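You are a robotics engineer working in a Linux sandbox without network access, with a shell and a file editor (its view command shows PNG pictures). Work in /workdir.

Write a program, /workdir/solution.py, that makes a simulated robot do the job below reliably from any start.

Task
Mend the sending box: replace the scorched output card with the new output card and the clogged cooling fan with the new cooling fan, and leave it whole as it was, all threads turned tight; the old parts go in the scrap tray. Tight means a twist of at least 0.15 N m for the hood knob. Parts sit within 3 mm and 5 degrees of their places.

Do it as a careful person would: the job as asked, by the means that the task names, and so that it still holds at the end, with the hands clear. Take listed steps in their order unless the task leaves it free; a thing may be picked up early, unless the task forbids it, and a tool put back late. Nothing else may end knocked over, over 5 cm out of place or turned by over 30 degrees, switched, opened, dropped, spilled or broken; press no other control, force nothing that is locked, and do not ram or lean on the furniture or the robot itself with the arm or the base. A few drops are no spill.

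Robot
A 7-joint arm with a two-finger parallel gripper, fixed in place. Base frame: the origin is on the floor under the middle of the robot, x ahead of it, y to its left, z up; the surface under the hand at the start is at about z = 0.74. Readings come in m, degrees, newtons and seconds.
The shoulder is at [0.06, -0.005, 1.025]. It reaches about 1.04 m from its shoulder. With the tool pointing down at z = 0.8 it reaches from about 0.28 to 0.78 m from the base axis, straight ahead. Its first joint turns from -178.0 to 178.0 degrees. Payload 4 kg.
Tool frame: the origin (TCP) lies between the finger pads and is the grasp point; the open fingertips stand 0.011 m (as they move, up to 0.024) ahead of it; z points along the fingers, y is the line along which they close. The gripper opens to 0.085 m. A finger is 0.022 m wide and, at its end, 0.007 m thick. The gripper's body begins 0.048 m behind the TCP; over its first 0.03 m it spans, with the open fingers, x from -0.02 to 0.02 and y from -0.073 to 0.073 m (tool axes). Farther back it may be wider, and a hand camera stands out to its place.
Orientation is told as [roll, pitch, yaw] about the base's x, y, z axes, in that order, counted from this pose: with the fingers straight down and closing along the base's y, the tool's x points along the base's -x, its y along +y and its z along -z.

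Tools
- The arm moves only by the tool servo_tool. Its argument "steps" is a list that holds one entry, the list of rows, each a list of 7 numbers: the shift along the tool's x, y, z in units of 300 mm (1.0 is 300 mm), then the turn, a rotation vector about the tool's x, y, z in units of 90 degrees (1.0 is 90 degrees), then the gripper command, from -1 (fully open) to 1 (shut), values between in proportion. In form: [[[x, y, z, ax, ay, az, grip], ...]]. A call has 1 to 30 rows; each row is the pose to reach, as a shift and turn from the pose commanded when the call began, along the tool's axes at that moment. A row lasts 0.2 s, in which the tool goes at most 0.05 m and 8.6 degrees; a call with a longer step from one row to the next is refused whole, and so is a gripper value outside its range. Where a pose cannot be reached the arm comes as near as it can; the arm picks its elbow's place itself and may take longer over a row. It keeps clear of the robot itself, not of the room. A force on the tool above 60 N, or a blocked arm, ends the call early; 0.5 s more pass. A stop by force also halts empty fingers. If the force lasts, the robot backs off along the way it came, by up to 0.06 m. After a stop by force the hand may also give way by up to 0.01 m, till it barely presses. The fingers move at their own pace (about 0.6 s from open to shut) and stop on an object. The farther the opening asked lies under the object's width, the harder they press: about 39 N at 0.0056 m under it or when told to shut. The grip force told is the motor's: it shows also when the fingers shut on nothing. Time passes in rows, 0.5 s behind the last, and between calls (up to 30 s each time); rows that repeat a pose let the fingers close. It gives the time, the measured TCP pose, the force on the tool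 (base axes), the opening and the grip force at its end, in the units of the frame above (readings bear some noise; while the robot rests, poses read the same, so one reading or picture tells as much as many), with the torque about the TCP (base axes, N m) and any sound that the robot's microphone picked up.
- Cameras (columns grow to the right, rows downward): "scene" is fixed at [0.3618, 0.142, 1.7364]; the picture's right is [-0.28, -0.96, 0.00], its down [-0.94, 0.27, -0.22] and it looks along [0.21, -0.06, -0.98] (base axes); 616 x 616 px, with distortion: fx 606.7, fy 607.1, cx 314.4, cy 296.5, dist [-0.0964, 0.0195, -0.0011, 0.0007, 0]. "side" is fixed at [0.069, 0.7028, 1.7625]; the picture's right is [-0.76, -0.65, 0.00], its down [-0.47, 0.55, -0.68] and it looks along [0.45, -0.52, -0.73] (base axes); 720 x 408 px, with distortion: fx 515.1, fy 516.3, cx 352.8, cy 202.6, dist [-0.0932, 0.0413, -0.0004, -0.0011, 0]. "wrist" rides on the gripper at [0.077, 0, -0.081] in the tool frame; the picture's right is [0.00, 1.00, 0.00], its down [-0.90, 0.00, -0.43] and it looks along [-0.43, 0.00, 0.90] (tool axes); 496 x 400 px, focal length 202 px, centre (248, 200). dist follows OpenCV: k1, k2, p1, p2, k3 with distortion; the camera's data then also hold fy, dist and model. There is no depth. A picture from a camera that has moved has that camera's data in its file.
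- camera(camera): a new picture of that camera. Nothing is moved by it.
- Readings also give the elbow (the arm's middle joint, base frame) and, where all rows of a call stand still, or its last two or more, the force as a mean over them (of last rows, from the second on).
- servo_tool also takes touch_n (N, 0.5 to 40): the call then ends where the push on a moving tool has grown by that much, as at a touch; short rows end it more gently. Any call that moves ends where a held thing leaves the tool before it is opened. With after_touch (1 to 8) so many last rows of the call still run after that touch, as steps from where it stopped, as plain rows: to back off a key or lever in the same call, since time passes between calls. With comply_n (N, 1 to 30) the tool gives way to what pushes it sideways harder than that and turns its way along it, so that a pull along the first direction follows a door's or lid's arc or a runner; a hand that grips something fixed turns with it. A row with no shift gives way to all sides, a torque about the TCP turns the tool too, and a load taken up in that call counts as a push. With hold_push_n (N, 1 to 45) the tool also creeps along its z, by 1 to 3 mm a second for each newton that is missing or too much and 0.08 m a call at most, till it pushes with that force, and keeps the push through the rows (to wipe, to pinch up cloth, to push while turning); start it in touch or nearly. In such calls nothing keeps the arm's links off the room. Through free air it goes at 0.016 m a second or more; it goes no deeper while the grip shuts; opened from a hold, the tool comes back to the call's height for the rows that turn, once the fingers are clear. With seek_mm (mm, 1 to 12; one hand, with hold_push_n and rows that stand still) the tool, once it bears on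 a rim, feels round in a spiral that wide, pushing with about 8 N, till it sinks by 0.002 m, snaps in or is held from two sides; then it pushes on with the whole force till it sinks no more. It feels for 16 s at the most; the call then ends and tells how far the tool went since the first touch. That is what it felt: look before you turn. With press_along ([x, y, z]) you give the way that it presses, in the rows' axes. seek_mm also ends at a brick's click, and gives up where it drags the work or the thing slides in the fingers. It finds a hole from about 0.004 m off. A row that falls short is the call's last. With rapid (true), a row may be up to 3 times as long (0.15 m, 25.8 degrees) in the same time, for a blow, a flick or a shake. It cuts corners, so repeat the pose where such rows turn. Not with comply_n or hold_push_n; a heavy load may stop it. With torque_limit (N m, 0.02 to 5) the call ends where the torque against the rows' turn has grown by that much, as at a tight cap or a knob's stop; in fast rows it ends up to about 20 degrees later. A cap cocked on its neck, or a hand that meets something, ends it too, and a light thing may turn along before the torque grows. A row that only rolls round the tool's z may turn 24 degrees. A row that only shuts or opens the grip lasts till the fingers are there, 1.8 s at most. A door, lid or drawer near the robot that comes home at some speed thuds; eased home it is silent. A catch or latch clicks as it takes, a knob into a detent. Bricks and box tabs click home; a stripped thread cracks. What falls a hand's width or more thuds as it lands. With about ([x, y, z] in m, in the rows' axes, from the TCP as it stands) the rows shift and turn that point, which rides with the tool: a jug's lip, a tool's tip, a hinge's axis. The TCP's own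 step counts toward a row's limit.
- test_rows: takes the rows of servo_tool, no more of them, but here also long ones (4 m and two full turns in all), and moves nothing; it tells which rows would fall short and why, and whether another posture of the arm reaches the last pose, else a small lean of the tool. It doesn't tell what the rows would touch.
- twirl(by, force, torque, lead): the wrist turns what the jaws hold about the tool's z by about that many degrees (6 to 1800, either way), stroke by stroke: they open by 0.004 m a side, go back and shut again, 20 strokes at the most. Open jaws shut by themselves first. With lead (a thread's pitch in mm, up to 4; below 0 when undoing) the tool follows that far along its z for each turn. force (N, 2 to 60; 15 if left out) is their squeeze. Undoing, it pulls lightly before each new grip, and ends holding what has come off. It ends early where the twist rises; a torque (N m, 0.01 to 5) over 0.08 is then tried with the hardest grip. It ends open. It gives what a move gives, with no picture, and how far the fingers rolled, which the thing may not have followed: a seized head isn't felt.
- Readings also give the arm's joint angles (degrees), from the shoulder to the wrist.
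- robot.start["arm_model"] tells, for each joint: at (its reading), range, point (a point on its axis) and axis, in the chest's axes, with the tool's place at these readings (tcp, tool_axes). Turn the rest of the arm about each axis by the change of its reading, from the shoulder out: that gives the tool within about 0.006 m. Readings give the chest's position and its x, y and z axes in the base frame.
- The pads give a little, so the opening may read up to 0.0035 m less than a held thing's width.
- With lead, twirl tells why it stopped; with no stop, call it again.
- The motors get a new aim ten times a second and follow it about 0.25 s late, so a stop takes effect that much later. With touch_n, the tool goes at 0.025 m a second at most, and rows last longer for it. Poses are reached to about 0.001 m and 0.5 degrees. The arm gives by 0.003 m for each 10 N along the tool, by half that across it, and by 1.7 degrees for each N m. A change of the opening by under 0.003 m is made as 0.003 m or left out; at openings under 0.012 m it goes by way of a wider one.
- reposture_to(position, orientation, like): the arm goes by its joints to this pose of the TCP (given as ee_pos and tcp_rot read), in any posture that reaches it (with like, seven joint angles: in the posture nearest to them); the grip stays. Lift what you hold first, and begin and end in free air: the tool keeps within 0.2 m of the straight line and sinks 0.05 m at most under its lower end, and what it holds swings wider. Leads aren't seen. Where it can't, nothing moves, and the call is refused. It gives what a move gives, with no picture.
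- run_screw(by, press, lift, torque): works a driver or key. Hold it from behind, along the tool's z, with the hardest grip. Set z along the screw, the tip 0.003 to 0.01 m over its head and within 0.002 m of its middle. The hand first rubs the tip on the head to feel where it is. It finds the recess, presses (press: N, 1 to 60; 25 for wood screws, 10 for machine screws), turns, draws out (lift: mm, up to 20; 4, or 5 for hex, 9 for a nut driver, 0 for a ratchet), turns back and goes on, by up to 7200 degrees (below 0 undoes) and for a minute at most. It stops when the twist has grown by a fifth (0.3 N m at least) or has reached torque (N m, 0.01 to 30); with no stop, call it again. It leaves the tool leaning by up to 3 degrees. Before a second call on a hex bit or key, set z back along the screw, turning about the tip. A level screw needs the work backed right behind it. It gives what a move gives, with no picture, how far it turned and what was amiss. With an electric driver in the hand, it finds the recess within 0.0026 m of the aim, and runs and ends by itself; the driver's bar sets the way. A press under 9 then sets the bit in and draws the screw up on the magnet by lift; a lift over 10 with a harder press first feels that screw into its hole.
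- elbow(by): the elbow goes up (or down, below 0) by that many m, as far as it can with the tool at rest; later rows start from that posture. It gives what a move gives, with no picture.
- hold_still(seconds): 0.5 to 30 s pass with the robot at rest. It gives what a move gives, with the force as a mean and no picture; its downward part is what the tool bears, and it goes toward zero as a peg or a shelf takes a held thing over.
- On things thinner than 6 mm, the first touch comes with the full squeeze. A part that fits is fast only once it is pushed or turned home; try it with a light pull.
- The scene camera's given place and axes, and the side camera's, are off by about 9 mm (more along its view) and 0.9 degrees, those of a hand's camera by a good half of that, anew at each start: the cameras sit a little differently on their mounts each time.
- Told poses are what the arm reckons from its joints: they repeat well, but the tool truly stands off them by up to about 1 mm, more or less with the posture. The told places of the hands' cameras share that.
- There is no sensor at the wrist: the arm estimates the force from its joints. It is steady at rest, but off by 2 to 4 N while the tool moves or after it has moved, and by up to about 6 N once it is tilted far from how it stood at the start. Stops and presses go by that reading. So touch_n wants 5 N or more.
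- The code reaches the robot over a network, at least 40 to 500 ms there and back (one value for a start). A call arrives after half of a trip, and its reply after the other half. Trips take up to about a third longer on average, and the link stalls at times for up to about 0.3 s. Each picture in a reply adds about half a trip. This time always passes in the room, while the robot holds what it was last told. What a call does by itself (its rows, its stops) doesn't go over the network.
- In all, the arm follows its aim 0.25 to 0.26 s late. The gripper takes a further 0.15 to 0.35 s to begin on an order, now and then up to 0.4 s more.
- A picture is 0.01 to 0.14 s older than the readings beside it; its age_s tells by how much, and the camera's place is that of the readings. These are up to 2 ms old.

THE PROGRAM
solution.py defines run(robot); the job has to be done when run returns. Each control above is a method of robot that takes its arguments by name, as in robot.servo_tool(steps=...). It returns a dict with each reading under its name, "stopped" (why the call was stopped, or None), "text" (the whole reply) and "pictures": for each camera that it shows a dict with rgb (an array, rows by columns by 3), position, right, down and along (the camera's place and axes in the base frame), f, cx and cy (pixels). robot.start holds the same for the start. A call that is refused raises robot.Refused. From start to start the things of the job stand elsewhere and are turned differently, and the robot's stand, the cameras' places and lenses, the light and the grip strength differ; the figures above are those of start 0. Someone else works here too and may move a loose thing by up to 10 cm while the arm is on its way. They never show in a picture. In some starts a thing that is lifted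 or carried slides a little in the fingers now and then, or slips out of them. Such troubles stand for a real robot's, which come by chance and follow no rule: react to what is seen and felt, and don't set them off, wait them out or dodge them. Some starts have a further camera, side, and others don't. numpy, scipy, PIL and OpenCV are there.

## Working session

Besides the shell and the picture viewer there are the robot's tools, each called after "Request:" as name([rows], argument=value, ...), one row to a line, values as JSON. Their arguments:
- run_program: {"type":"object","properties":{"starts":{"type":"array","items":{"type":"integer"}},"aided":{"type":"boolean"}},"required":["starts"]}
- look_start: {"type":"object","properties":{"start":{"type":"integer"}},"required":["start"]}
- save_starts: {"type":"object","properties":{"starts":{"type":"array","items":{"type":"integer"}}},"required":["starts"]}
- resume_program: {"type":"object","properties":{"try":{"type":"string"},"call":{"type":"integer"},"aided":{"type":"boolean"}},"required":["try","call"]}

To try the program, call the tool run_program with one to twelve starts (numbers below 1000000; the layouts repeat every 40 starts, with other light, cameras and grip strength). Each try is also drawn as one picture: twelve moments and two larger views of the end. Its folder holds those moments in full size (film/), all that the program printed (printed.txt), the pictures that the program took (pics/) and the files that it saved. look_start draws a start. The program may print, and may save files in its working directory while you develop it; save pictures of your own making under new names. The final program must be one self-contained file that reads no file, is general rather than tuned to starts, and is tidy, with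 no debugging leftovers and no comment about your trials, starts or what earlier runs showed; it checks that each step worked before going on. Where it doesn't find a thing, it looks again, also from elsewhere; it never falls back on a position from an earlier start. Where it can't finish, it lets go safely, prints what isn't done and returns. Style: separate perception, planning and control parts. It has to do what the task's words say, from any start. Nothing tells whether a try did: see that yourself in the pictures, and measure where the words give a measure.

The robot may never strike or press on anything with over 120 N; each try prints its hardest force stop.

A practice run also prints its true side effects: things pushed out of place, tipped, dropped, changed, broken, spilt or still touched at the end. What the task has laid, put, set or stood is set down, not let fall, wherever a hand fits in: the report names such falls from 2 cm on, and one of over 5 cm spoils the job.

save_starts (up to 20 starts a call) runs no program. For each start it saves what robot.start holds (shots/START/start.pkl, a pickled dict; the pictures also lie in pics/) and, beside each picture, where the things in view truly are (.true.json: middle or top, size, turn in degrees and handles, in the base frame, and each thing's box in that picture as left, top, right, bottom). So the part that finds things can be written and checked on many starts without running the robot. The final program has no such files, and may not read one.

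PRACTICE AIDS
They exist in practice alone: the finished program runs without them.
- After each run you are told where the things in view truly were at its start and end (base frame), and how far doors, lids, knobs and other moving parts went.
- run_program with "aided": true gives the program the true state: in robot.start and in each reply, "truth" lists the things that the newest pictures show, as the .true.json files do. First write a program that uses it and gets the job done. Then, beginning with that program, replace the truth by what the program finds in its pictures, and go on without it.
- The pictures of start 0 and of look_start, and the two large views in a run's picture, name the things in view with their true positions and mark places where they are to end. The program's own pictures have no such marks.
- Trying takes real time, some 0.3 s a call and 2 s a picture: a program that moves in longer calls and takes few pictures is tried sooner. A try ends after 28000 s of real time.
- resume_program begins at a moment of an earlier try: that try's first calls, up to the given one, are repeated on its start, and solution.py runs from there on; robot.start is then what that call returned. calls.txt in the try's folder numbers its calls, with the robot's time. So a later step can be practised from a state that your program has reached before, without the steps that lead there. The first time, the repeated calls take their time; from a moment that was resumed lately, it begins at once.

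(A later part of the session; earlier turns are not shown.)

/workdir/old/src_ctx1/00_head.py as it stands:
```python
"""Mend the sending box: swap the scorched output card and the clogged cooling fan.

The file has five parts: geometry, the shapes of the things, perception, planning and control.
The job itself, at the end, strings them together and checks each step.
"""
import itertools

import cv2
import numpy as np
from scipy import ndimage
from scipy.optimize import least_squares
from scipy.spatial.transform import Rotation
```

```bash
cd /workdir && wc -l src/*.py && cat src/00_head.py src/10_geometry.py src/20_things.py
```

```text
   27 src/00_head.py
  197 src/10_geometry.py
  133 src/20_things.py
  314 src/30_vision.py
   83 src/35_scene.py
  229 src/40_planning.py
  112 src/50_control.py
  482 src/60_job.py
 1577 total
"""Mend the sending box: swap the scorched output card and the clogged cooling fan.

The parts of this file: geometry, the things of the job, perception, planning, control, and the
job itself, which strings them together and checks each step. Lengths are in m, angles in degrees.
"""
import functools
import itertools
from collections import namedtuple

import cv2
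import numpy as np
from scipy import ndimage
from scipy.spatial.transform import Rotation


class Trouble(Exception):
    """A step did not work; it may be tried again."""


class Dropped(Trouble):
    """The held thing has left the hand."""


class GiveUp(Exception):
    """The job cannot be taken further."""


# ======================================================================
# Geometry
# ======================================================================

UP = np.array([0.0, 0.0, 1.0])
FINGERS_DOWN = np.diag([-1.0, 1.0, -1.0])


def vec(*values):
    return np.array(values, dtype=float)


def unit(v):
    return v / max(np.linalg.norm(v), 1e-12)


def wrap(angle, period=360.0):
    return (angle + period / 2) % period - period / 2


def turn(rotvec):
    """Rotation matrix of a rotation vector in degrees."""
    return Rotation.from_rotvec(rotvec, degrees=True).as_matrix()


def rotvec(matrix):
    return Rotation.from_matrix(matrix).as_rotvec(degrees=True)


def about_z(angle):
    return turn([0.0, 0.0, angle])


def toward(direction):
    return vec(np.cos(np.radians(direction)), np.sin(np.radians(direction)), 0.0)


def heading(v):
    return float(np.degrees(np.arctan2(v[1], v[0])))


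def angle_between(a, b):
    return float(np.degrees(np.arccos(np.clip(unit(a) @ unit(b), -1.0, 1.0))))


def ramp(value, zero, one):
    return np.clip((value - zero) / (one - zero), 0.0, 1.0)


def disc(centre, radius, step):
    """Level grid of points round a centre."""
    line = np.arange(-round(radius / step), round(radius / step) + 1) * step
    offsets = np.stack(np.meshgrid(line, line, [0.0]), axis=-1).reshape(-1, 3)
    return centre + offsets[np.linalg.norm(offsets, axis=1) <= radius + 1e-9]


class Pose:
    """A rigid placement: origin p and axes R (as columns)."""

    def __init__(self, p=(0.0, 0.0, 0.0), R=None):
        self.p = np.array(p, dtype=float)
        self.R = np.eye(3) if R is None else np.array(R, dtype=float)

    def __matmul__(self, other):
        return Pose(self.p + self.R @ other.p, self.R @ other.R)

    def inverse(self):
        return Pose(-self.R.T @ self.p, self.R.T)

    def to_world(self, points):
        return np.asarray(points, dtype=float) @ self.R.T + self.p

    def to_local(self, points):
        return (np.asarray(points, dtype=float) - self.p) @ self.R

    def shifted(self, by):
        return Pose(self.p + by, self.R)

    def raised(self, by):
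        return self.shifted(UP * by)

    def at_height(self, z):
        return self.raised(z - self.p[2])

    def nudged(self, step):
        """The pose after a step: a shift in mm, then a turn about its own origin."""
        return Pose(self.p + np.asarray(step[:3]) / 1000, turn(step[3:]) @ self.R)

    def ahead(self, by):
        return self.shifted(self.R[:, 2] * by)

    def gap(self, other):
        """Distance (m) and angle (degrees) to another pose."""
        return (float(np.linalg.norm(other.p - self.p)),
                float(np.linalg.norm(rotvec(self.R.T @ other.R))))

    @property
    def yaw(self):
        return heading(self.R[:, 0])

    @property
    def tilt(self):
        return angle_between(self.R[:, 2], UP)


def standing(p, yaw=0.0):
    return Pose(p, about_z(yaw))


def hand_pose(p, yaw, lean=(0.0, 0.0)):
    """Tool pose with the fingers down, turned by yaw and then tipped by a level rotation vector."""
    return Pose(p, turn([lean[0], lean[1], 0.0]) @ about_z(yaw) @ FINGERS_DOWN)


def lean_toward(direction, angle):
    """Level rotation vector that swings the fingertips toward a compass direction (degrees)."""
    return angle * vec(np.sin(np.radians(direction)), -np.cos(np.radians(direction)))


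def yaw_and_lean(pose):
    fingers = pose.R[:, 2]
    lean = lean_toward(heading(fingers), angle_between(fingers, -UP))
    upright = turn([-lean[0], -lean[1], 0.0]) @ pose.R @ FINGERS_DOWN
    return heading(upright[:, 0]), lean


class Prism:
    """An upright convex prism; colour names what tells it from its surroundings in a picture."""

    def __init__(self, corners, low, high, colour=None):
        corners = np.asarray(corners, dtype=float)
        count = len(corners)
        sides = np.roll(corners, -1, axis=0) - corners
        outward = np.c_[sides[:, 1], -sides[:, 0], np.zeros(count)]
        outward /= np.linalg.norm(outward, axis=1, keepdims=True)
        self.colour = colour
        self.points = np.r_[np.c_[corners, np.full(count, low)], np.c_[corners, np.full(count, high)]]
        self.centre = self.points.mean(axis=0)
        self.half = np.ptp(self.points, axis=0) / 2
        self.normals = np.r_[outward, [-UP, UP]]
        self.offsets = np.r_[np.sum(outward[:, :2] * corners, axis=1), -low, high]
        edges = []
        for i in range(count):
            j = (i + 1) % count
            edges += [(i, j, i, count), (count + i, count + j, i, count + 1), (j, count + j, i, j)]
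        self.ends, self.faces = np.hsplit(np.array(edges), 2)

    def rim(self, eyes):
        """Which edges bound the prism as seen from an eye, or from each of several."""
        facing = eyes @ self.normals.T > self.offsets
        return facing[..., self.faces[:, 0]] != facing[..., self.faces[:, 1]]

    def along_edges(self, counts):
        """So many evenly spread points on each edge, and the edge that each lies on."""
        edge = np.repeat(np.arange(len(counts)), counts)
        share = (np.arange(len(edge)) - (np.cumsum(counts) - counts)[edge] + 0.5) / counts[edge]
        start, end = self.points[self.ends[edge, 0]], self.points[self.ends[edge, 1]]
        return start + (end - start) * share[:, None], edge

    def grown(self, points, by):
        """Where points of the prism would lie if it were larger on all sides."""
        return self.centre + (points - self.centre) * np.maximum(self.half + by, 0.0) / self.half

    def skin(self, spacing):
        """Points all over the faces of the prism's bounding block."""
        lines = [np.linspace(-1, 1, int(2 * half / spacing) + 2) for half in self.half]
        grid = np.stack(np.meshgrid(*lines), axis=-1).reshape(-1, 3)
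        return self.centre + grid[np.abs(grid).max(axis=1) == 1] * self.half

    def hides(self, eye, points, margin=0.0):
        """Which of the points lie in or behind the prism as seen from eye."""
        room = self.offsets + margin - self.normals @ eye
        rate = (points - eye) @ self.normals.T
        crossing = room / np.where(np.abs(rate) < 1e-12, 1e-12, rate)
        enter = np.where(rate <= -1e-12, crossing, 0.0).max(axis=1)
        leave = np.where(rate > -1e-12, crossing, 1.0).min(axis=1)
        return np.maximum(enter, 0.0) < np.minimum(leave, 1.0)

    def distance(self, points):
        """A lower bound of each point's distance to the prism, negative inside."""
        return (points @ self.normals.T - self.offsets).max(axis=1)


def block(width, length, low, high, colour=None, at=(0.0, 0.0)):
    corners = vec((-1, -1), (1, -1), (1, 1), (-1, 1)) * (width / 2, length / 2) + at
    return Prism(corners, low, high, colour)


def cylinder(radius, low, high, colour=None, sides=24):
    angles = np.arange(sides) * 2 * np.pi / sides
    return Prism(radius * np.c_[np.cos(angles), np.sin(angles)], low, high, colour)


def corners_of(shape, pose):
    return pose.to_world(np.vstack([part.points for part in shape]))


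# ======================================================================
# The things of the job and the hand: shapes, ways to rest, ways to be held
# ======================================================================

BENCH_LEVEL = 0.74

# How a thing can rest: its axes, its origin's height over the support, the yaw after which it
# looks the same, and the shape that shows of it.
Rest = namedtuple("Rest", "axes height period shape")

# How a thing can be held: the direction of closing in its frame, its width there, the room that
# the open jaws leave, the height of the point that the pads centre on, how far the fingertips
# reach past that point, the leans about the closing line, and how much it is disliked.
Hold = namedtuple("Hold", "across width room pivot depths leans cost")


class Kind:
    """A kind of thing. grain is the step in which it is sought, turns leave it as it was."""

    def __init__(self, shape, rests, grain, holds=(), turns=(np.eye(3),)):
        self.shape, self.rests, self.grain, self.holds, self.turns = shape, rests, grain, holds, turns


class Thing:
    """One thing and where it is believed to be."""

    def __init__(self, name, kind, pose=None):
        self.name, self.kind, self.pose = name, kind, pose


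def leans_up_to(limit):
    return tuple(range(-limit, limit + 1, 10))


UPRIGHT = np.eye(3)
HALF_TURNS = (UPRIGHT, about_z(180))

# The box's frame: the origin is under the post, y points to the end with the cards.
CARD_SLOTS = [Pose((x, 0.046, 0.0385)) for x in (-0.026, 0.026)]
FAN_SOCKET = Pose((0.0, -0.062, 0.040))
HOOD_SEAT = Pose((0.0, 0.0, 0.007))
KNOB_SEAT = Pose((0.0, 0.0, 0.0955))
BOX_SHAPE = [block(0.1277, 0.1877, 0.0, 0.0065, "dark"),
             block(0.0994, 0.0996, 0.0148, 0.015, "green", (0.0, 0.032)),
             block(0.0577, 0.0219, 0.015, 0.0286, "dark", FAN_SOCKET.p[:2]),
             block(0.112, 0.172, 0.0065, 0.0148),
             cylinder(0.004, 0.015, 0.096, sides=8),
             *[block(0.0092, 0.0545, 0.015, 0.023, at=slot.p[:2]) for slot in CARD_SLOTS],
             *[block(0.024, 0.011, 0.015, 0.029, at=(x, -0.026)) for x in (-0.033, 0.033)]]
BOX = Kind(BOX_SHAPE, [Rest(UPRIGHT, 0.0, 360, BOX_SHAPE)], 0.005)

CLOSED_SHAPE = [block(0.120, 0.180, 0.007, 0.073, "blue"), block(0.030, 0.100, 0.073, 0.087, "unblue"),
                cylinder(0.0138, 0.087, 0.103, "yellow"), BOX_SHAPE[0]]
CLOSED_BOX = Kind(CLOSED_SHAPE, [Rest(UPRIGHT, 0.0, 180, CLOSED_SHAPE[:3])], 0.008)

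HOOD_SHAPE = [block(0.120, 0.180, 0.0, 0.066, "blue"), block(0.030, 0.100, 0.066, 0.080, "unblue")]
HOOD = Kind(HOOD_SHAPE, [Rest(UPRIGHT, 0.0, 180, HOOD_SHAPE)], 0.008,
            [Hold(0, 0.030, 0.011, 0.073, (0.004,), (0,), 0)])

KNOB_SHAPE = [cylinder(0.0138, -0.008, 0.008, "yellow")]
KNOB = Kind(KNOB_SHAPE, [Rest(UPRIGHT, 0.008, 1, KNOB_SHAPE), Rest(turn([90, 0, 0]), 0.014, 180, KNOB_SHAPE)],
            0.003, [Hold(0, 0.028, 0.011, 0.0, (0.005,), (0,), 0)],
            [about_z(angle) for angle in range(0, 360, 30)])

CARD_TAB = block(0.008, 0.022, 0.0065, 0.0235)
CARD_TONGUE = block(0.002, 0.044, -0.0225, -0.0155)
CARD_SHAPE = [block(0.0022, 0.0555, -0.0155, 0.022, "inky"), CARD_TAB, CARD_TONGUE]
CARD_OVER_HOLDER = [block(0.0022, 0.0555, -0.005, 0.022, "inky"), CARD_TAB]
CARD_END_ON = [block(0.0022, 0.0168, -0.0155, 0.022, "inky", (0.0, 0.0194)),
               block(0.0022, 0.0168, 0.0218, 0.022, "inky", (0.0, -0.0194))]
CARD_FLAT = turn([0, 85, 0])
CARD_HOLDS = [Hold(0, 0.008, 0.009, 0.0145, (0.006,), leans_up_to(20), 0),
              Hold(90, 0.056, 0.006, 0.010, (0.006, 0.003), leans_up_to(50), 25)]
NEW_CARD = Kind(CARD_SHAPE, [Rest(UPRIGHT, 0.0262, 180, CARD_OVER_HOLDER), Rest(CARD_FLAT, 0.003, 360, CARD_SHAPE)],
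                0.003, CARD_HOLDS, HALF_TURNS)
OLD_CARD_SHAPE = [block(0.0022, 0.0555, -0.0155, 0.022, "sooty"), CARD_TAB, CARD_TONGUE]
OLD_CARD = Kind(OLD_CARD_SHAPE, [Rest(CARD_FLAT, 0.003, 360, OLD_CARD_SHAPE)], 0.003, CARD_HOLDS, HALF_TURNS)


def fan_kind(colour):
    shape = [block(0.0494, 0.014, -0.025, 0.0247, colour)]
    holds = [Hold(0, 0.050, 0.008, 0.012, (0.010,), leans_up_to(50), 0),
             Hold(90, 0.015, 0.009, 0.012, (0.010,), leans_up_to(40), 25)]
    turns = [turn([0, angle, 0]) @ flip for angle in (0, 90, 180, 270) for flip in HALF_TURNS]
    return Kind(shape, [Rest(UPRIGHT, 0.025, 180, shape), Rest(turn([90, 0, 0]), 0.0075, 90, shape)],
                0.003, holds, turns)


NEW_FAN, OLD_FAN = fan_kind("dark"), fan_kind("any")

HOLDER = Kind([block(0.044, 0.084, 0.0, 0.022)], [], 0.0)
PULLER = Kind([block(0.036, 0.064, 0.0, 0.065)],
              [Rest(UPRIGHT, 0.0, 180, [block(0.020, 0.060, 0.046, 0.064, "red")])], 0.004)
TRAY_FLOOR = 0.004
TRAY = Kind([block(0.170, 0.130, 0.0, TRAY_FLOOR),
             *[block(0.008, 0.130, 0.0, 0.030, at=(x, 0.0)) for x in (-0.081, 0.081)],
             *[block(0.170, 0.008, 0.0, 0.030, at=(0.0, y)) for y in (-0.061, 0.061)]],
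            [Rest(UPRIGHT, 0.0, 180, [block(0.167, 0.127, 0.010, 0.030, "red")])], 0.007)

FULL_OPENING = 0.085
CAMERA_MOUNT = Pose((0.0768, 0.0, -0.0808), turn([0, -25.53, 0]) @ about_z(90))


def fingertip_lead(opening):
    """How far the fingertips stand ahead of the grasp point; they swing forward as they close."""
    return float(np.sqrt(0.05715 ** 2 - (opening / 2 - 0.0053) ** 2)) - 0.0327


def hand_shape(opening):
    """Blocks in the tool frame that enclose the fingers and the gripper's body."""
    tip, half = fingertip_lead(opening), opening / 2
    span = 0.124 + 0.26 * opening
    parts = [block(0.076, span, -0.140, -0.078), block(0.040, span, -0.078, -0.048)]
    for side in (-1, 1):
        for width, thickness, low, high in ((0.022, 0.008, tip - 0.038, tip),
                                            (0.016, 0.018, tip - 0.038, tip - 0.010),
                                            (0.040, 0.032, -0.048, tip - 0.036),
                                            (0.036, 0.052, -0.048, tip - 0.046)):
            outer = min(half + thickness, span / 2)
            if high > low:
                parts.append(block(width, outer - half, low, high, at=(0.0, side * (half + outer) / 2)))
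    return parts


@functools.lru_cache(maxsize=None)
def hand_points(opening_mm):
    """Points in the tool frame all over the hand, its camera and the wrist behind them."""
    body, knuckles, *fingers = hand_shape(opening_mm / 1000)
    camera, wrist = block(0.070, 0.070, -0.125, -0.068, at=(0.068, 0.0)), block(0.09, 0.09, -0.31, -0.14)
    return np.vstack([part.skin(0.005) for part in fingers] + [knuckles.skin(0.008)]
                     + [part.skin(0.014) for part in (body, camera, wrist)])
```

```bash
cd /workdir && cat src/30_vision.py src/35_scene.py
```

```text
# ======================================================================
# Perception: pictures
# ======================================================================

COLOUR_STEPS = {"dark": vec(-1, -1, -1) / 3, "blue": vec(-1, 0, 1), "unblue": vec(1, 0, -1),
                "inky": vec(-0.6, -0.4, 0.6),
                "yellow": vec(0.5, 0.5, -1), "green": vec(-1, 1.5, -0.5), "red": vec(1, -0.5, -0.5)}


def told_eye(data):
    """A camera's pose as its picture tells it."""
    return Pose(data["position"], Rotation.from_matrix(np.c_[data["right"], data["down"], data["along"]]).as_matrix())


class Picture:
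    """A camera's picture, with colours scaled so that the bench reads as grey 1.

    For the hand camera, the tool's pose, the camera's place on it and the jaws' opening are given.
    """

    def __init__(self, data, tool=None, mount=None, opening=None):
        self.tool, self.opening = tool, opening
        self.eye = told_eye(data) if tool is None else tool @ mount
        self.focal = vec(data["f"], data.get("fy", data["f"]))
        self.centre = vec(data["cx"], data["cy"]) - 0.5
        self.distortion = np.asarray(data.get("dist", np.zeros(5)), dtype=float)
        rgb = np.asarray(data["rgb"], dtype=np.float32)
        self.rgb = rgb / self._bench_grey(rgb)
        self.size = np.array(rgb.shape[1::-1])

    @staticmethod
    def _bench_grey(rgb):
        pixels = rgb[::4, ::4].reshape(-1, 3) + 1
        level = pixels.mean(axis=1)
        pixels = pixels[level > 0.5 * np.percentile(level, 80)]
        tint = np.log(pixels / pixels.mean(axis=1, keepdims=True))
        usual, chosen = np.zeros(3), pixels
        for spread in (0.35, 0.2, 0.1):
            near = np.linalg.norm(tint - usual, axis=1) < spread
            if near.sum() > 50:
                usual, chosen = np.median(tint[near], axis=0), pixels[near]
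        return np.median(chosen, axis=0).astype(np.float32)

    def likeness(self, colour):
        """How well each pixel fits a colour, from 0 to 1."""
        red, green, blue = np.moveaxis(cv2.GaussianBlur(self.rgb, (0, 0), 0.7), 2, 0)
        level = (red + green + blue) / 3
        if colour in ("blue", "unblue"):
            bluish = ramp((blue - red) / (level + 0.1), 0.2, 0.45)
            return bluish if colour == "blue" else 1 - bluish
        if colour == "inky":
            bluish = (blue - red) / (level + 0.1)
            return np.maximum(ramp(bluish, 0.2, 0.45), ramp(bluish, 0.06, 0.16) * ramp(level, 0.7, 0.5))
        if colour == "yellow":
            return ramp((green - blue) / (level + 0.1), 0.25, 0.5)
        if colour == "red":
            return ramp((red - green) / (level + 0.1), 0.3, 0.6)
        if colour == "green":
            return ramp((green - np.maximum(red, blue)) / (level + 0.1), 0.05, 0.15)
        if colour == "dark":
            return ramp(level, 0.75, 0.4)
        if colour == "sooty":
            return ramp(level, 0.8, 0.55) * ramp((red - green) / (level + 0.1), 0.7, 0.45)
        return np.log(level + 0.1)

    def pixels(self, points):
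        """Where points given in the camera's frame show."""
        flat = points[..., :2] / np.maximum(points[..., 2:], 1e-3)
        if self.distortion.any():
            k1, k2, p1, p2, k3 = self.distortion
            x, y = np.moveaxis(np.clip(flat, -1.2, 1.2), -1, 0)
            r2 = x * x + y * y
            radial = 1 + r2 * (k1 + r2 * (k2 + r2 * k3))
            flat = np.stack([x * radial + 2 * p1 * x * y + p2 * (r2 + 2 * x * x),
                             y * radial + p1 * (r2 + 2 * y * y) + 2 * p2 * x * y], axis=-1)
        return flat * self.focal + self.centre

    def project(self, points):
        return self.pixels(self.eye.to_local(points))

    def rays(self, pixels):
        flat = (pixels - self.centre) / self.focal
        if self.distortion.any():
            flat = cv2.undistortPoints(flat[:, None], np.eye(3), self.distortion)[:, 0]
        return np.c_[flat, np.ones(len(flat))] @ self.eye.R.T

    def shows(self, points, covers=()):
        """Which points are in the picture and behind neither the hand nor the covers."""
        local = self.eye.to_local(points)
        pixels = self.pixels(local)
        seen = (local[:, 2] > 0.02) & np.all((pixels >= 3) & (pixels <= self.size - 4), axis=1)
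        if self.tool is not None:
            covers = [*covers, (hand_shape(self.opening), self.tool)]
        for shape, pose in covers:
            eye, inside = pose.to_local(self.eye.p), pose.to_local(points)
            for part in shape:
                seen[seen] = ~part.hides(eye, inside[seen], 0.001)
        return seen

    def blanked(self, image, covers=()):
        """The image with NaN at its border and where the hand or the covers show."""
        columns, rows = np.meshgrid(*(np.arange(1.5, side, 4) for side in self.size))
        far = self.eye.p + 3.0 * self.rays(np.c_[columns.ravel(), rows.ravel()])
        seen = np.kron(self.shows(far, covers).reshape(rows.shape), np.ones((4, 4), dtype=bool))
        image = np.where(seen[:image.shape[0], :image.shape[1]], image, np.nan).astype(np.float32)
        image[[0, -1]] = image[:, [0, -1]] = np.nan
        return image

    def lookup(self, image, points):
        """The image's values where points of the room show."""
        pixels = np.clip(np.rint(self.project(points)), 0, self.size - 1).astype(int)
        return image[pixels[..., 1], pixels[..., 0]]


def mean_of_known(values, axis=0, prior=1e-9):
    """Mean that skips NaN; prior counts as so many further values of 0."""
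    return np.nansum(values, axis=axis) / (np.isfinite(values).sum(axis=axis) + prior)


# ======================================================================
# Perception: fitting a shape's outline to the edges in pictures
# ======================================================================

Fit = namedtuple("Fit", "x pose support count spread")


def outline_points(picture, shape, pose, covers=(), backdrops=()):
    """Visible points of a shape's outline: (points in its frame, pixels, inward normals, colours).

    Points in line with one of the backdrops, which are coloured like the shape, are left out.
    """
    eye = pose.to_local(picture.eye.p)
    found = []
    for part in (part for part in shape if part.colour):
        ends = picture.project(pose.to_world(part.points))[part.ends]
        lengths = np.linalg.norm(ends[:, 1] - ends[:, 0], axis=1)
        counts = np.clip(lengths / 3, 1 if len(part.ends) > 12 else 2, 150).astype(int)
        points, edge = part.along_edges(counts * part.rim(eye) * (lengths > 0.5))
        placed = pose.to_world(points)
        pixels = picture.project(placed)
        inward = (ends[edge, 1] - ends[edge, 0])[:, ::-1] * (1, -1) / lengths[edge, None]
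        inward *= np.sign(np.sum((picture.project(pose.to_world(part.centre)) - pixels) * inward, axis=1))[:, None]
        keep = picture.shows(placed, covers)
        if backdrops:
            keep &= picture.shows(picture.eye.p + 5 * (placed - picture.eye.p), backdrops)
        lifted = points + 0.0008 * (eye - points) / np.linalg.norm(eye - points, axis=1, keepdims=True)
        for other in shape:
            if other is not part:
                keep &= ~other.hides(eye, lifted, 0.0003)
        found.append((points[keep], pixels[keep], inward[keep], np.full(keep.sum(), part.colour)))
    return [np.concatenate(column) for column in zip(*found)]


def edge_offsets(picture, pixels, normals, colours, reach):
    """For each outline pixel: how far inward its colour rises most steeply, and how steeply."""
    pitch = 0.5
    steps = np.arange(-reach - 1.5, reach + 1.5 + pitch / 2, pitch)
    line = pixels[:, None] + steps[None, :, None] * normals[:, None]
    along = normals[:, None, ::-1] * (0.8, -0.8)
    profiles = np.mean([cv2.remap(picture.rgb, (line + side * along).astype(np.float32), None, cv2.INTER_LINEAR,
                                  borderMode=cv2.BORDER_REPLICATE) for side in (-1, 0, 1)], axis=0)
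    rises = ndimage.gaussian_filter1d(profiles, 0.7 / pitch, axis=1, order=1, mode="nearest") / pitch
    slope = np.linalg.norm(rises, axis=2)
    for colour in set(colours) & set(COLOUR_STEPS):
        slope[colours == colour] = rises[colours == colour] @ COLOUR_STEPS[colour]
    inner = steps[1:-1]
    peaks = (slope[:, 1:-1] >= slope[:, :-2]) & (slope[:, 1:-1] > slope[:, 2:]) & (np.abs(inner) <= reach)
    score = np.where(peaks, slope[:, 1:-1], 0.0) * np.exp(-0.5 * (inner / reach) ** 2)
    rows, best = np.arange(len(pixels)), score.argmax(axis=1)
    before, peak, after = (slope[rows, best + k] for k in range(3))
    offset = inner[best] + pitch * 0.5 * (before - after) / np.minimum(before - 2 * peak + after, -1e-9)
    found = score[rows, best] > 0
    return np.where(found, offset, 0.0), np.where(found, peak, 0.0)


def fit_outline(pictures, shape, place, doubt, reaches, covers=(), backdrops=(), mount=None):
    """Fit parameters x so that the shape at place(x, picture) lies on the pictures' edges.

    doubt holds how far each parameter may well be from 0; reaches are the search widths in pixels
    of the successive rounds. With mount, mount(x) is the hand camera's place in the tool frame.
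    The fit's support is the share of the outline that was found.
    """
    doubt = np.asarray(doubt, dtype=float)
    x, support, count, spread = np.zeros(len(doubt)), 0.0, 0, doubt

    def eye_of(x, picture):
        return picture.eye if mount is None else picture.tool @ mount(x)

    def misses(x):
        return np.concatenate([
            np.sum(picture.pixels(eye_of(x, picture).to_local(place(x, picture).to_world(points))) * normals, axis=1)
            - goal for picture, points, normals, goal in matches])

    for reach in reaches:
        matches, strengths = [], []
        for picture in pictures:
            picture.eye = eye_of(x, picture)
            points, pixels, normals, colours = outline_points(picture, shape, place(x, picture), covers, backdrops)
            if len(points):
                offset, strength = edge_offsets(picture, pixels, normals, colours, reach)
                matches.append((picture, points, normals, np.sum(pixels * normals, axis=1) + offset))
                strengths += list(strength)
        count, support = len(strengths), 0.0
        if count < 8:
            break
        weights, scale, miss = ramp(np.array(strengths), 0.015, 0.06), max(0.5, reach / 4), misses(x)
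        slopes = np.stack([(misses(x + 0.01 * axis) - miss) / 0.01 for axis in np.eye(len(x))], axis=1)
        step = np.zeros(len(x))
        for width in (4 * scale, 2 * scale, scale, scale, scale):
            trust = weights / (1 + ((miss + slopes @ step) / width) ** 2) ** 2 / scale ** 2
            normal = slopes.T @ (slopes * trust[:, None]) + np.diag(doubt ** -2.0)
            step = -np.linalg.solve(normal, slopes.T @ (trust * miss) + x / doubt ** 2)
        x = x + step
        support = float(np.mean((np.abs(miss + slopes @ step) < 1.0) & (weights > 0.2)))
        spread = np.sqrt(np.diag(np.linalg.inv(normal)))
    return Fit(x, place(x, pictures[-1]), support, count, spread)


def fit_pose(pictures, shape, pose, doubt, reaches, covers=(), backdrops=()):
    """Refine the pose of a thing at rest; doubt is in mm and degrees, along the base's axes."""
    return fit_outline(pictures, shape, lambda x, _: pose.nudged(x), doubt, reaches, covers, backdrops)


# ======================================================================
# Perception: searching for things
# ======================================================================

Sighting = namedtuple("Sighting", "pose score support")
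LYING_FLAT = (5, 5, 0.6, 0.05, 0.05, 6)


class Evidence:
    """What a set of pictures says about a shape being at this or that place."""

    def __init__(self, pictures, shape, covers=()):
        self.pictures = pictures
        self.parts = [part for part in shape if part.colour]
        self.blank_parts = [part for part in shape if part is CARD_TAB]
        self.maps = [{colour: picture.blanked(picture.likeness(colour), covers)
                      for colour in {part.colour for part in self.parts}} for picture in pictures]

    def promising(self, places, axes):
        """Those of the places near which the pictures show the shape's main colour."""
        part = self.parts[0]
        if part.colour == "any" or not len(places):
            return places
        votes = []
        for picture, maps in zip(self.pictures, self.maps):
            distance = np.median(np.linalg.norm(places - picture.eye.p, axis=1))
            window = 2 * int(0.4 * part.half.max() * picture.focal[0] / distance) + 3
            image = maps[part.colour]
            spread = cv2.dilate(np.nan_to_num(image), np.ones((window, window), np.uint8))
            votes.append(picture.lookup(spread + 0 * image, places + axes @ part.centre))
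        return places[mean_of_known(np.array(votes)) > 0.4]

    def score(self, places, axes, margin):
        """For each place: how well the colours just inside the outline differ from those outside."""
        total = np.zeros(len(places))
        for part in self.parts:
            lengths = np.linalg.norm(np.diff(part.points[part.ends], axis=1)[:, 0], axis=1)
            counts = np.maximum(np.rint(2.5 * lengths / part.half.max()), 1).astype(int)
            points, edge = part.along_edges(counts)
            inner, outer = part.grown(points, -margin), part.grown(points, margin)
            lengths = (lengths / counts)[edge]
            for other in self.blank_parts:
                lengths = lengths * (other.distance(inner) > 0.001)
            inner, outer = places[:, None] + inner @ axes.T, places[:, None] + outer @ axes.T
            gained, counted, whole = 0.0, 0.0, 0.0
            for picture, maps in zip(self.pictures, self.maps):
                eyes = (picture.eye.p - places) @ axes
                breadth = np.abs(eyes) @ (part.half.prod() / part.half) / np.linalg.norm(eyes, axis=1) / part.half.max()
                weights = part.rim(eyes)[:, edge] * lengths * np.clip(breadth / margin - 0.7, 0.1, 1.0)[:, None]
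                step = picture.lookup(maps[part.colour], inner) - picture.lookup(maps[part.colour], outer)
                if part.colour == "any":
                    step = ramp(np.abs(step), 0.04, 0.25)
                gained += np.nansum(weights * step, axis=1)
                counted += np.sum(weights * np.isfinite(step), axis=1)
                whole = np.maximum(whole, weights.sum(axis=1))
            total += gained / np.maximum(counted, 0.8 * whole + 1e-9)
        return total / len(self.parts)

    def best(self, places, attitudes, margin, count):
        """The best-scoring poses that lie well apart."""
        ranked = []
        for axes in attitudes if len(places) else ():
            scores = np.concatenate([self.score(batch, axes, margin)
                                     for batch in np.array_split(places, len(places) // 2000 + 1)])
            ranked += [(scores[i], Pose(places[i], axes)) for i in np.argsort(-scores)[:12]]
        chosen = []
        for score, pose in sorted(ranked, key=lambda entry: -entry[0]):
            if all(pose.gap(other)[0] > 4 * margin or pose.gap(other)[1] > 40 for other in chosen):
                chosen.append(pose)
                if len(chosen) == count:
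                    break
        return chosen


def search(kind, pictures, supports, covers=(), rests=None, doubt=LYING_FLAT):
    """The likeliest sighting of a thing that rests on one of the support points, or None."""
    sightings = []
    for rest in rests or kind.rests:
        evidence = Evidence(pictures, rest.shape, covers)
        places = evidence.promising(supports + UP * rest.height, rest.axes)
        step = np.degrees(1.6 * kind.grain / evidence.parts[0].half.max())
        attitudes = [about_z(yaw) @ rest.axes for yaw in np.arange(0, rest.period, step)]
        for pose in evidence.best(places, attitudes, kind.grain, 3):
            distance = min(np.linalg.norm(pose.p - picture.eye.p) / picture.focal[0] for picture in pictures)
            reach = float(np.clip(1.2 * kind.grain / distance, 3, 14))
            fit = fit_pose(pictures, rest.shape, pose, doubt, (reach, reach / 2 + 1, 2, 2), backdrops=covers)
            score = evidence.score(fit.pose.p[None], fit.pose.R, kind.grain)[0]
            sightings.append(Sighting(fit.pose, float(score), fit.support))
    return max(sightings, key=lambda sighting: sighting.score + sighting.support, default=None)


# ======================================================================
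# Perception: questions about the scene
# ======================================================================

def calibrate(pictures, box):
    """The hand camera's true place on its mount and the closed box's fit, from views all round it."""
    fit = fit_outline(pictures, CLOSED_SHAPE, lambda x, _: box.nudged([*x[:3], 0, 0, x[3]]),
                      (10, 10, 3, 3, 6, 6, 6, 1, 1, 1), (28, 18, 12, 7, 4, 2, 2),
                      mount=lambda x: CAMERA_MOUNT.nudged(x[4:]))
    mount = CAMERA_MOUNT.nudged(fit.x[4:])
    for picture in pictures:
        picture.eye = picture.tool @ mount
    return mount, fit


def colour_share(pictures, colour, points, covers=()):
    """How much of a colour shows at these points, over all pictures; NaN if they are hidden."""
    values = np.concatenate([picture.lookup(picture.likeness(colour), points)[picture.shows(points, covers)]
                             for picture in pictures])
    return float(values.mean()) if len(values) else np.nan


def card_blueness(pictures, pose):
    """How much of a standing card's board, below and beside the tab, is still blue."""
    board = vec(*[(0, y, z) for y in np.linspace(-0.02, 0.02, 9) for z in (-0.008, -0.004, 0.0)])
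    return colour_share(pictures, "blue", pose.to_world(board), [([CARD_TAB], pose)])


def plain_bench(pictures, points):
    """For each point of the bench's level: how surely some picture shows bare bench there."""
    plain = []
    for picture in pictures:
        odd = np.max([picture.likeness(colour) for colour in ("blue", "yellow", "red")], axis=0)
        odd = np.maximum(odd, ramp(picture.rgb.mean(axis=2), 0.45, 0.3))
        plain.append(np.nan_to_num(picture.lookup(picture.blanked(1 - odd), points), nan=0.0))
    return np.max(plain, axis=0)


def bench_edge(pictures, centre, directions):
    """The bench's edge that lies in about one of these directions: (outward normal, offset) or None."""
    images = [picture.blanked(picture.likeness("any")) for picture in pictures]
    out, along = np.meshgrid(np.arange(0.12, 0.5, 0.004), np.linspace(-0.25, 0.25, 40), indexing="ij")
    strongest, edge = 0.08, None
    for direction in directions:
        normal = toward(direction)
        points = centre + out[..., None] * normal + along[..., None] * toward(direction + 90)
        levels = np.concatenate([picture.lookup(image, points) for picture, image in zip(pictures, images)], axis=1)
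        for distance, steps in zip(out[1:-1, 0], levels[2:] - levels[:-2]):
            steps = steps[np.isfinite(steps)]
            if len(steps) > 25 and abs(np.median(steps)) > strongest:
                strongest, edge = abs(np.median(steps)), (normal, normal @ centre + distance)
    return edge


def shape_in_hand(kind, held):
    """The shape to look for in the hand. A card held by its tab shows end on."""
    if kind is NEW_CARD and abs(held.R[1, 0]) > 0.7:
        return CARD_END_ON, about_z(0 if held.R[0, 1] > 0 else 180)
    return kind.shape, UPRIGHT


def pose_in_hand(kind, picture, held, backdrops=()):
    """Refit a held thing's pose in the tool frame; it can slide and pivot between the pads."""
    shape, flip = shape_in_hand(kind, held)
    held = Pose(held.p, held.R @ flip)

    def refit(start, doubt, reaches):
        fit = fit_outline([picture], shape, lambda x, _: picture.tool @ start.nudged(x), doubt, reaches,
                          backdrops=backdrops)
        return fit._replace(pose=start.nudged(fit.x))

    best = refit(held, (1.0, 0.3, 0.7, 0.3, 1.5, 0.3), (3, 2, 2))
    if best.support < 0.9:
        evidence = Evidence([picture], shape, backdrops)
        slides = disc(np.zeros(3), 0.012, 0.0015)[:, [0, 2, 1]]
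        attitudes = [picture.tool.R @ turn([0, pivot, 0]) @ held.R for pivot in range(-36, 37, 4)]
        for pose in [picture.tool @ held] + evidence.best(picture.tool.to_world(held.p + slides), attitudes, 0.002, 3):
            fit = refit(picture.tool.inverse() @ pose, (3, 0.3, 3, 0.3, 6, 0.3), (6, 4, 2, 2))
            if fit.support > best.support + 0.08:
                best = fit
    return best._replace(pose=Pose(best.pose.p, best.pose.R @ flip))
```

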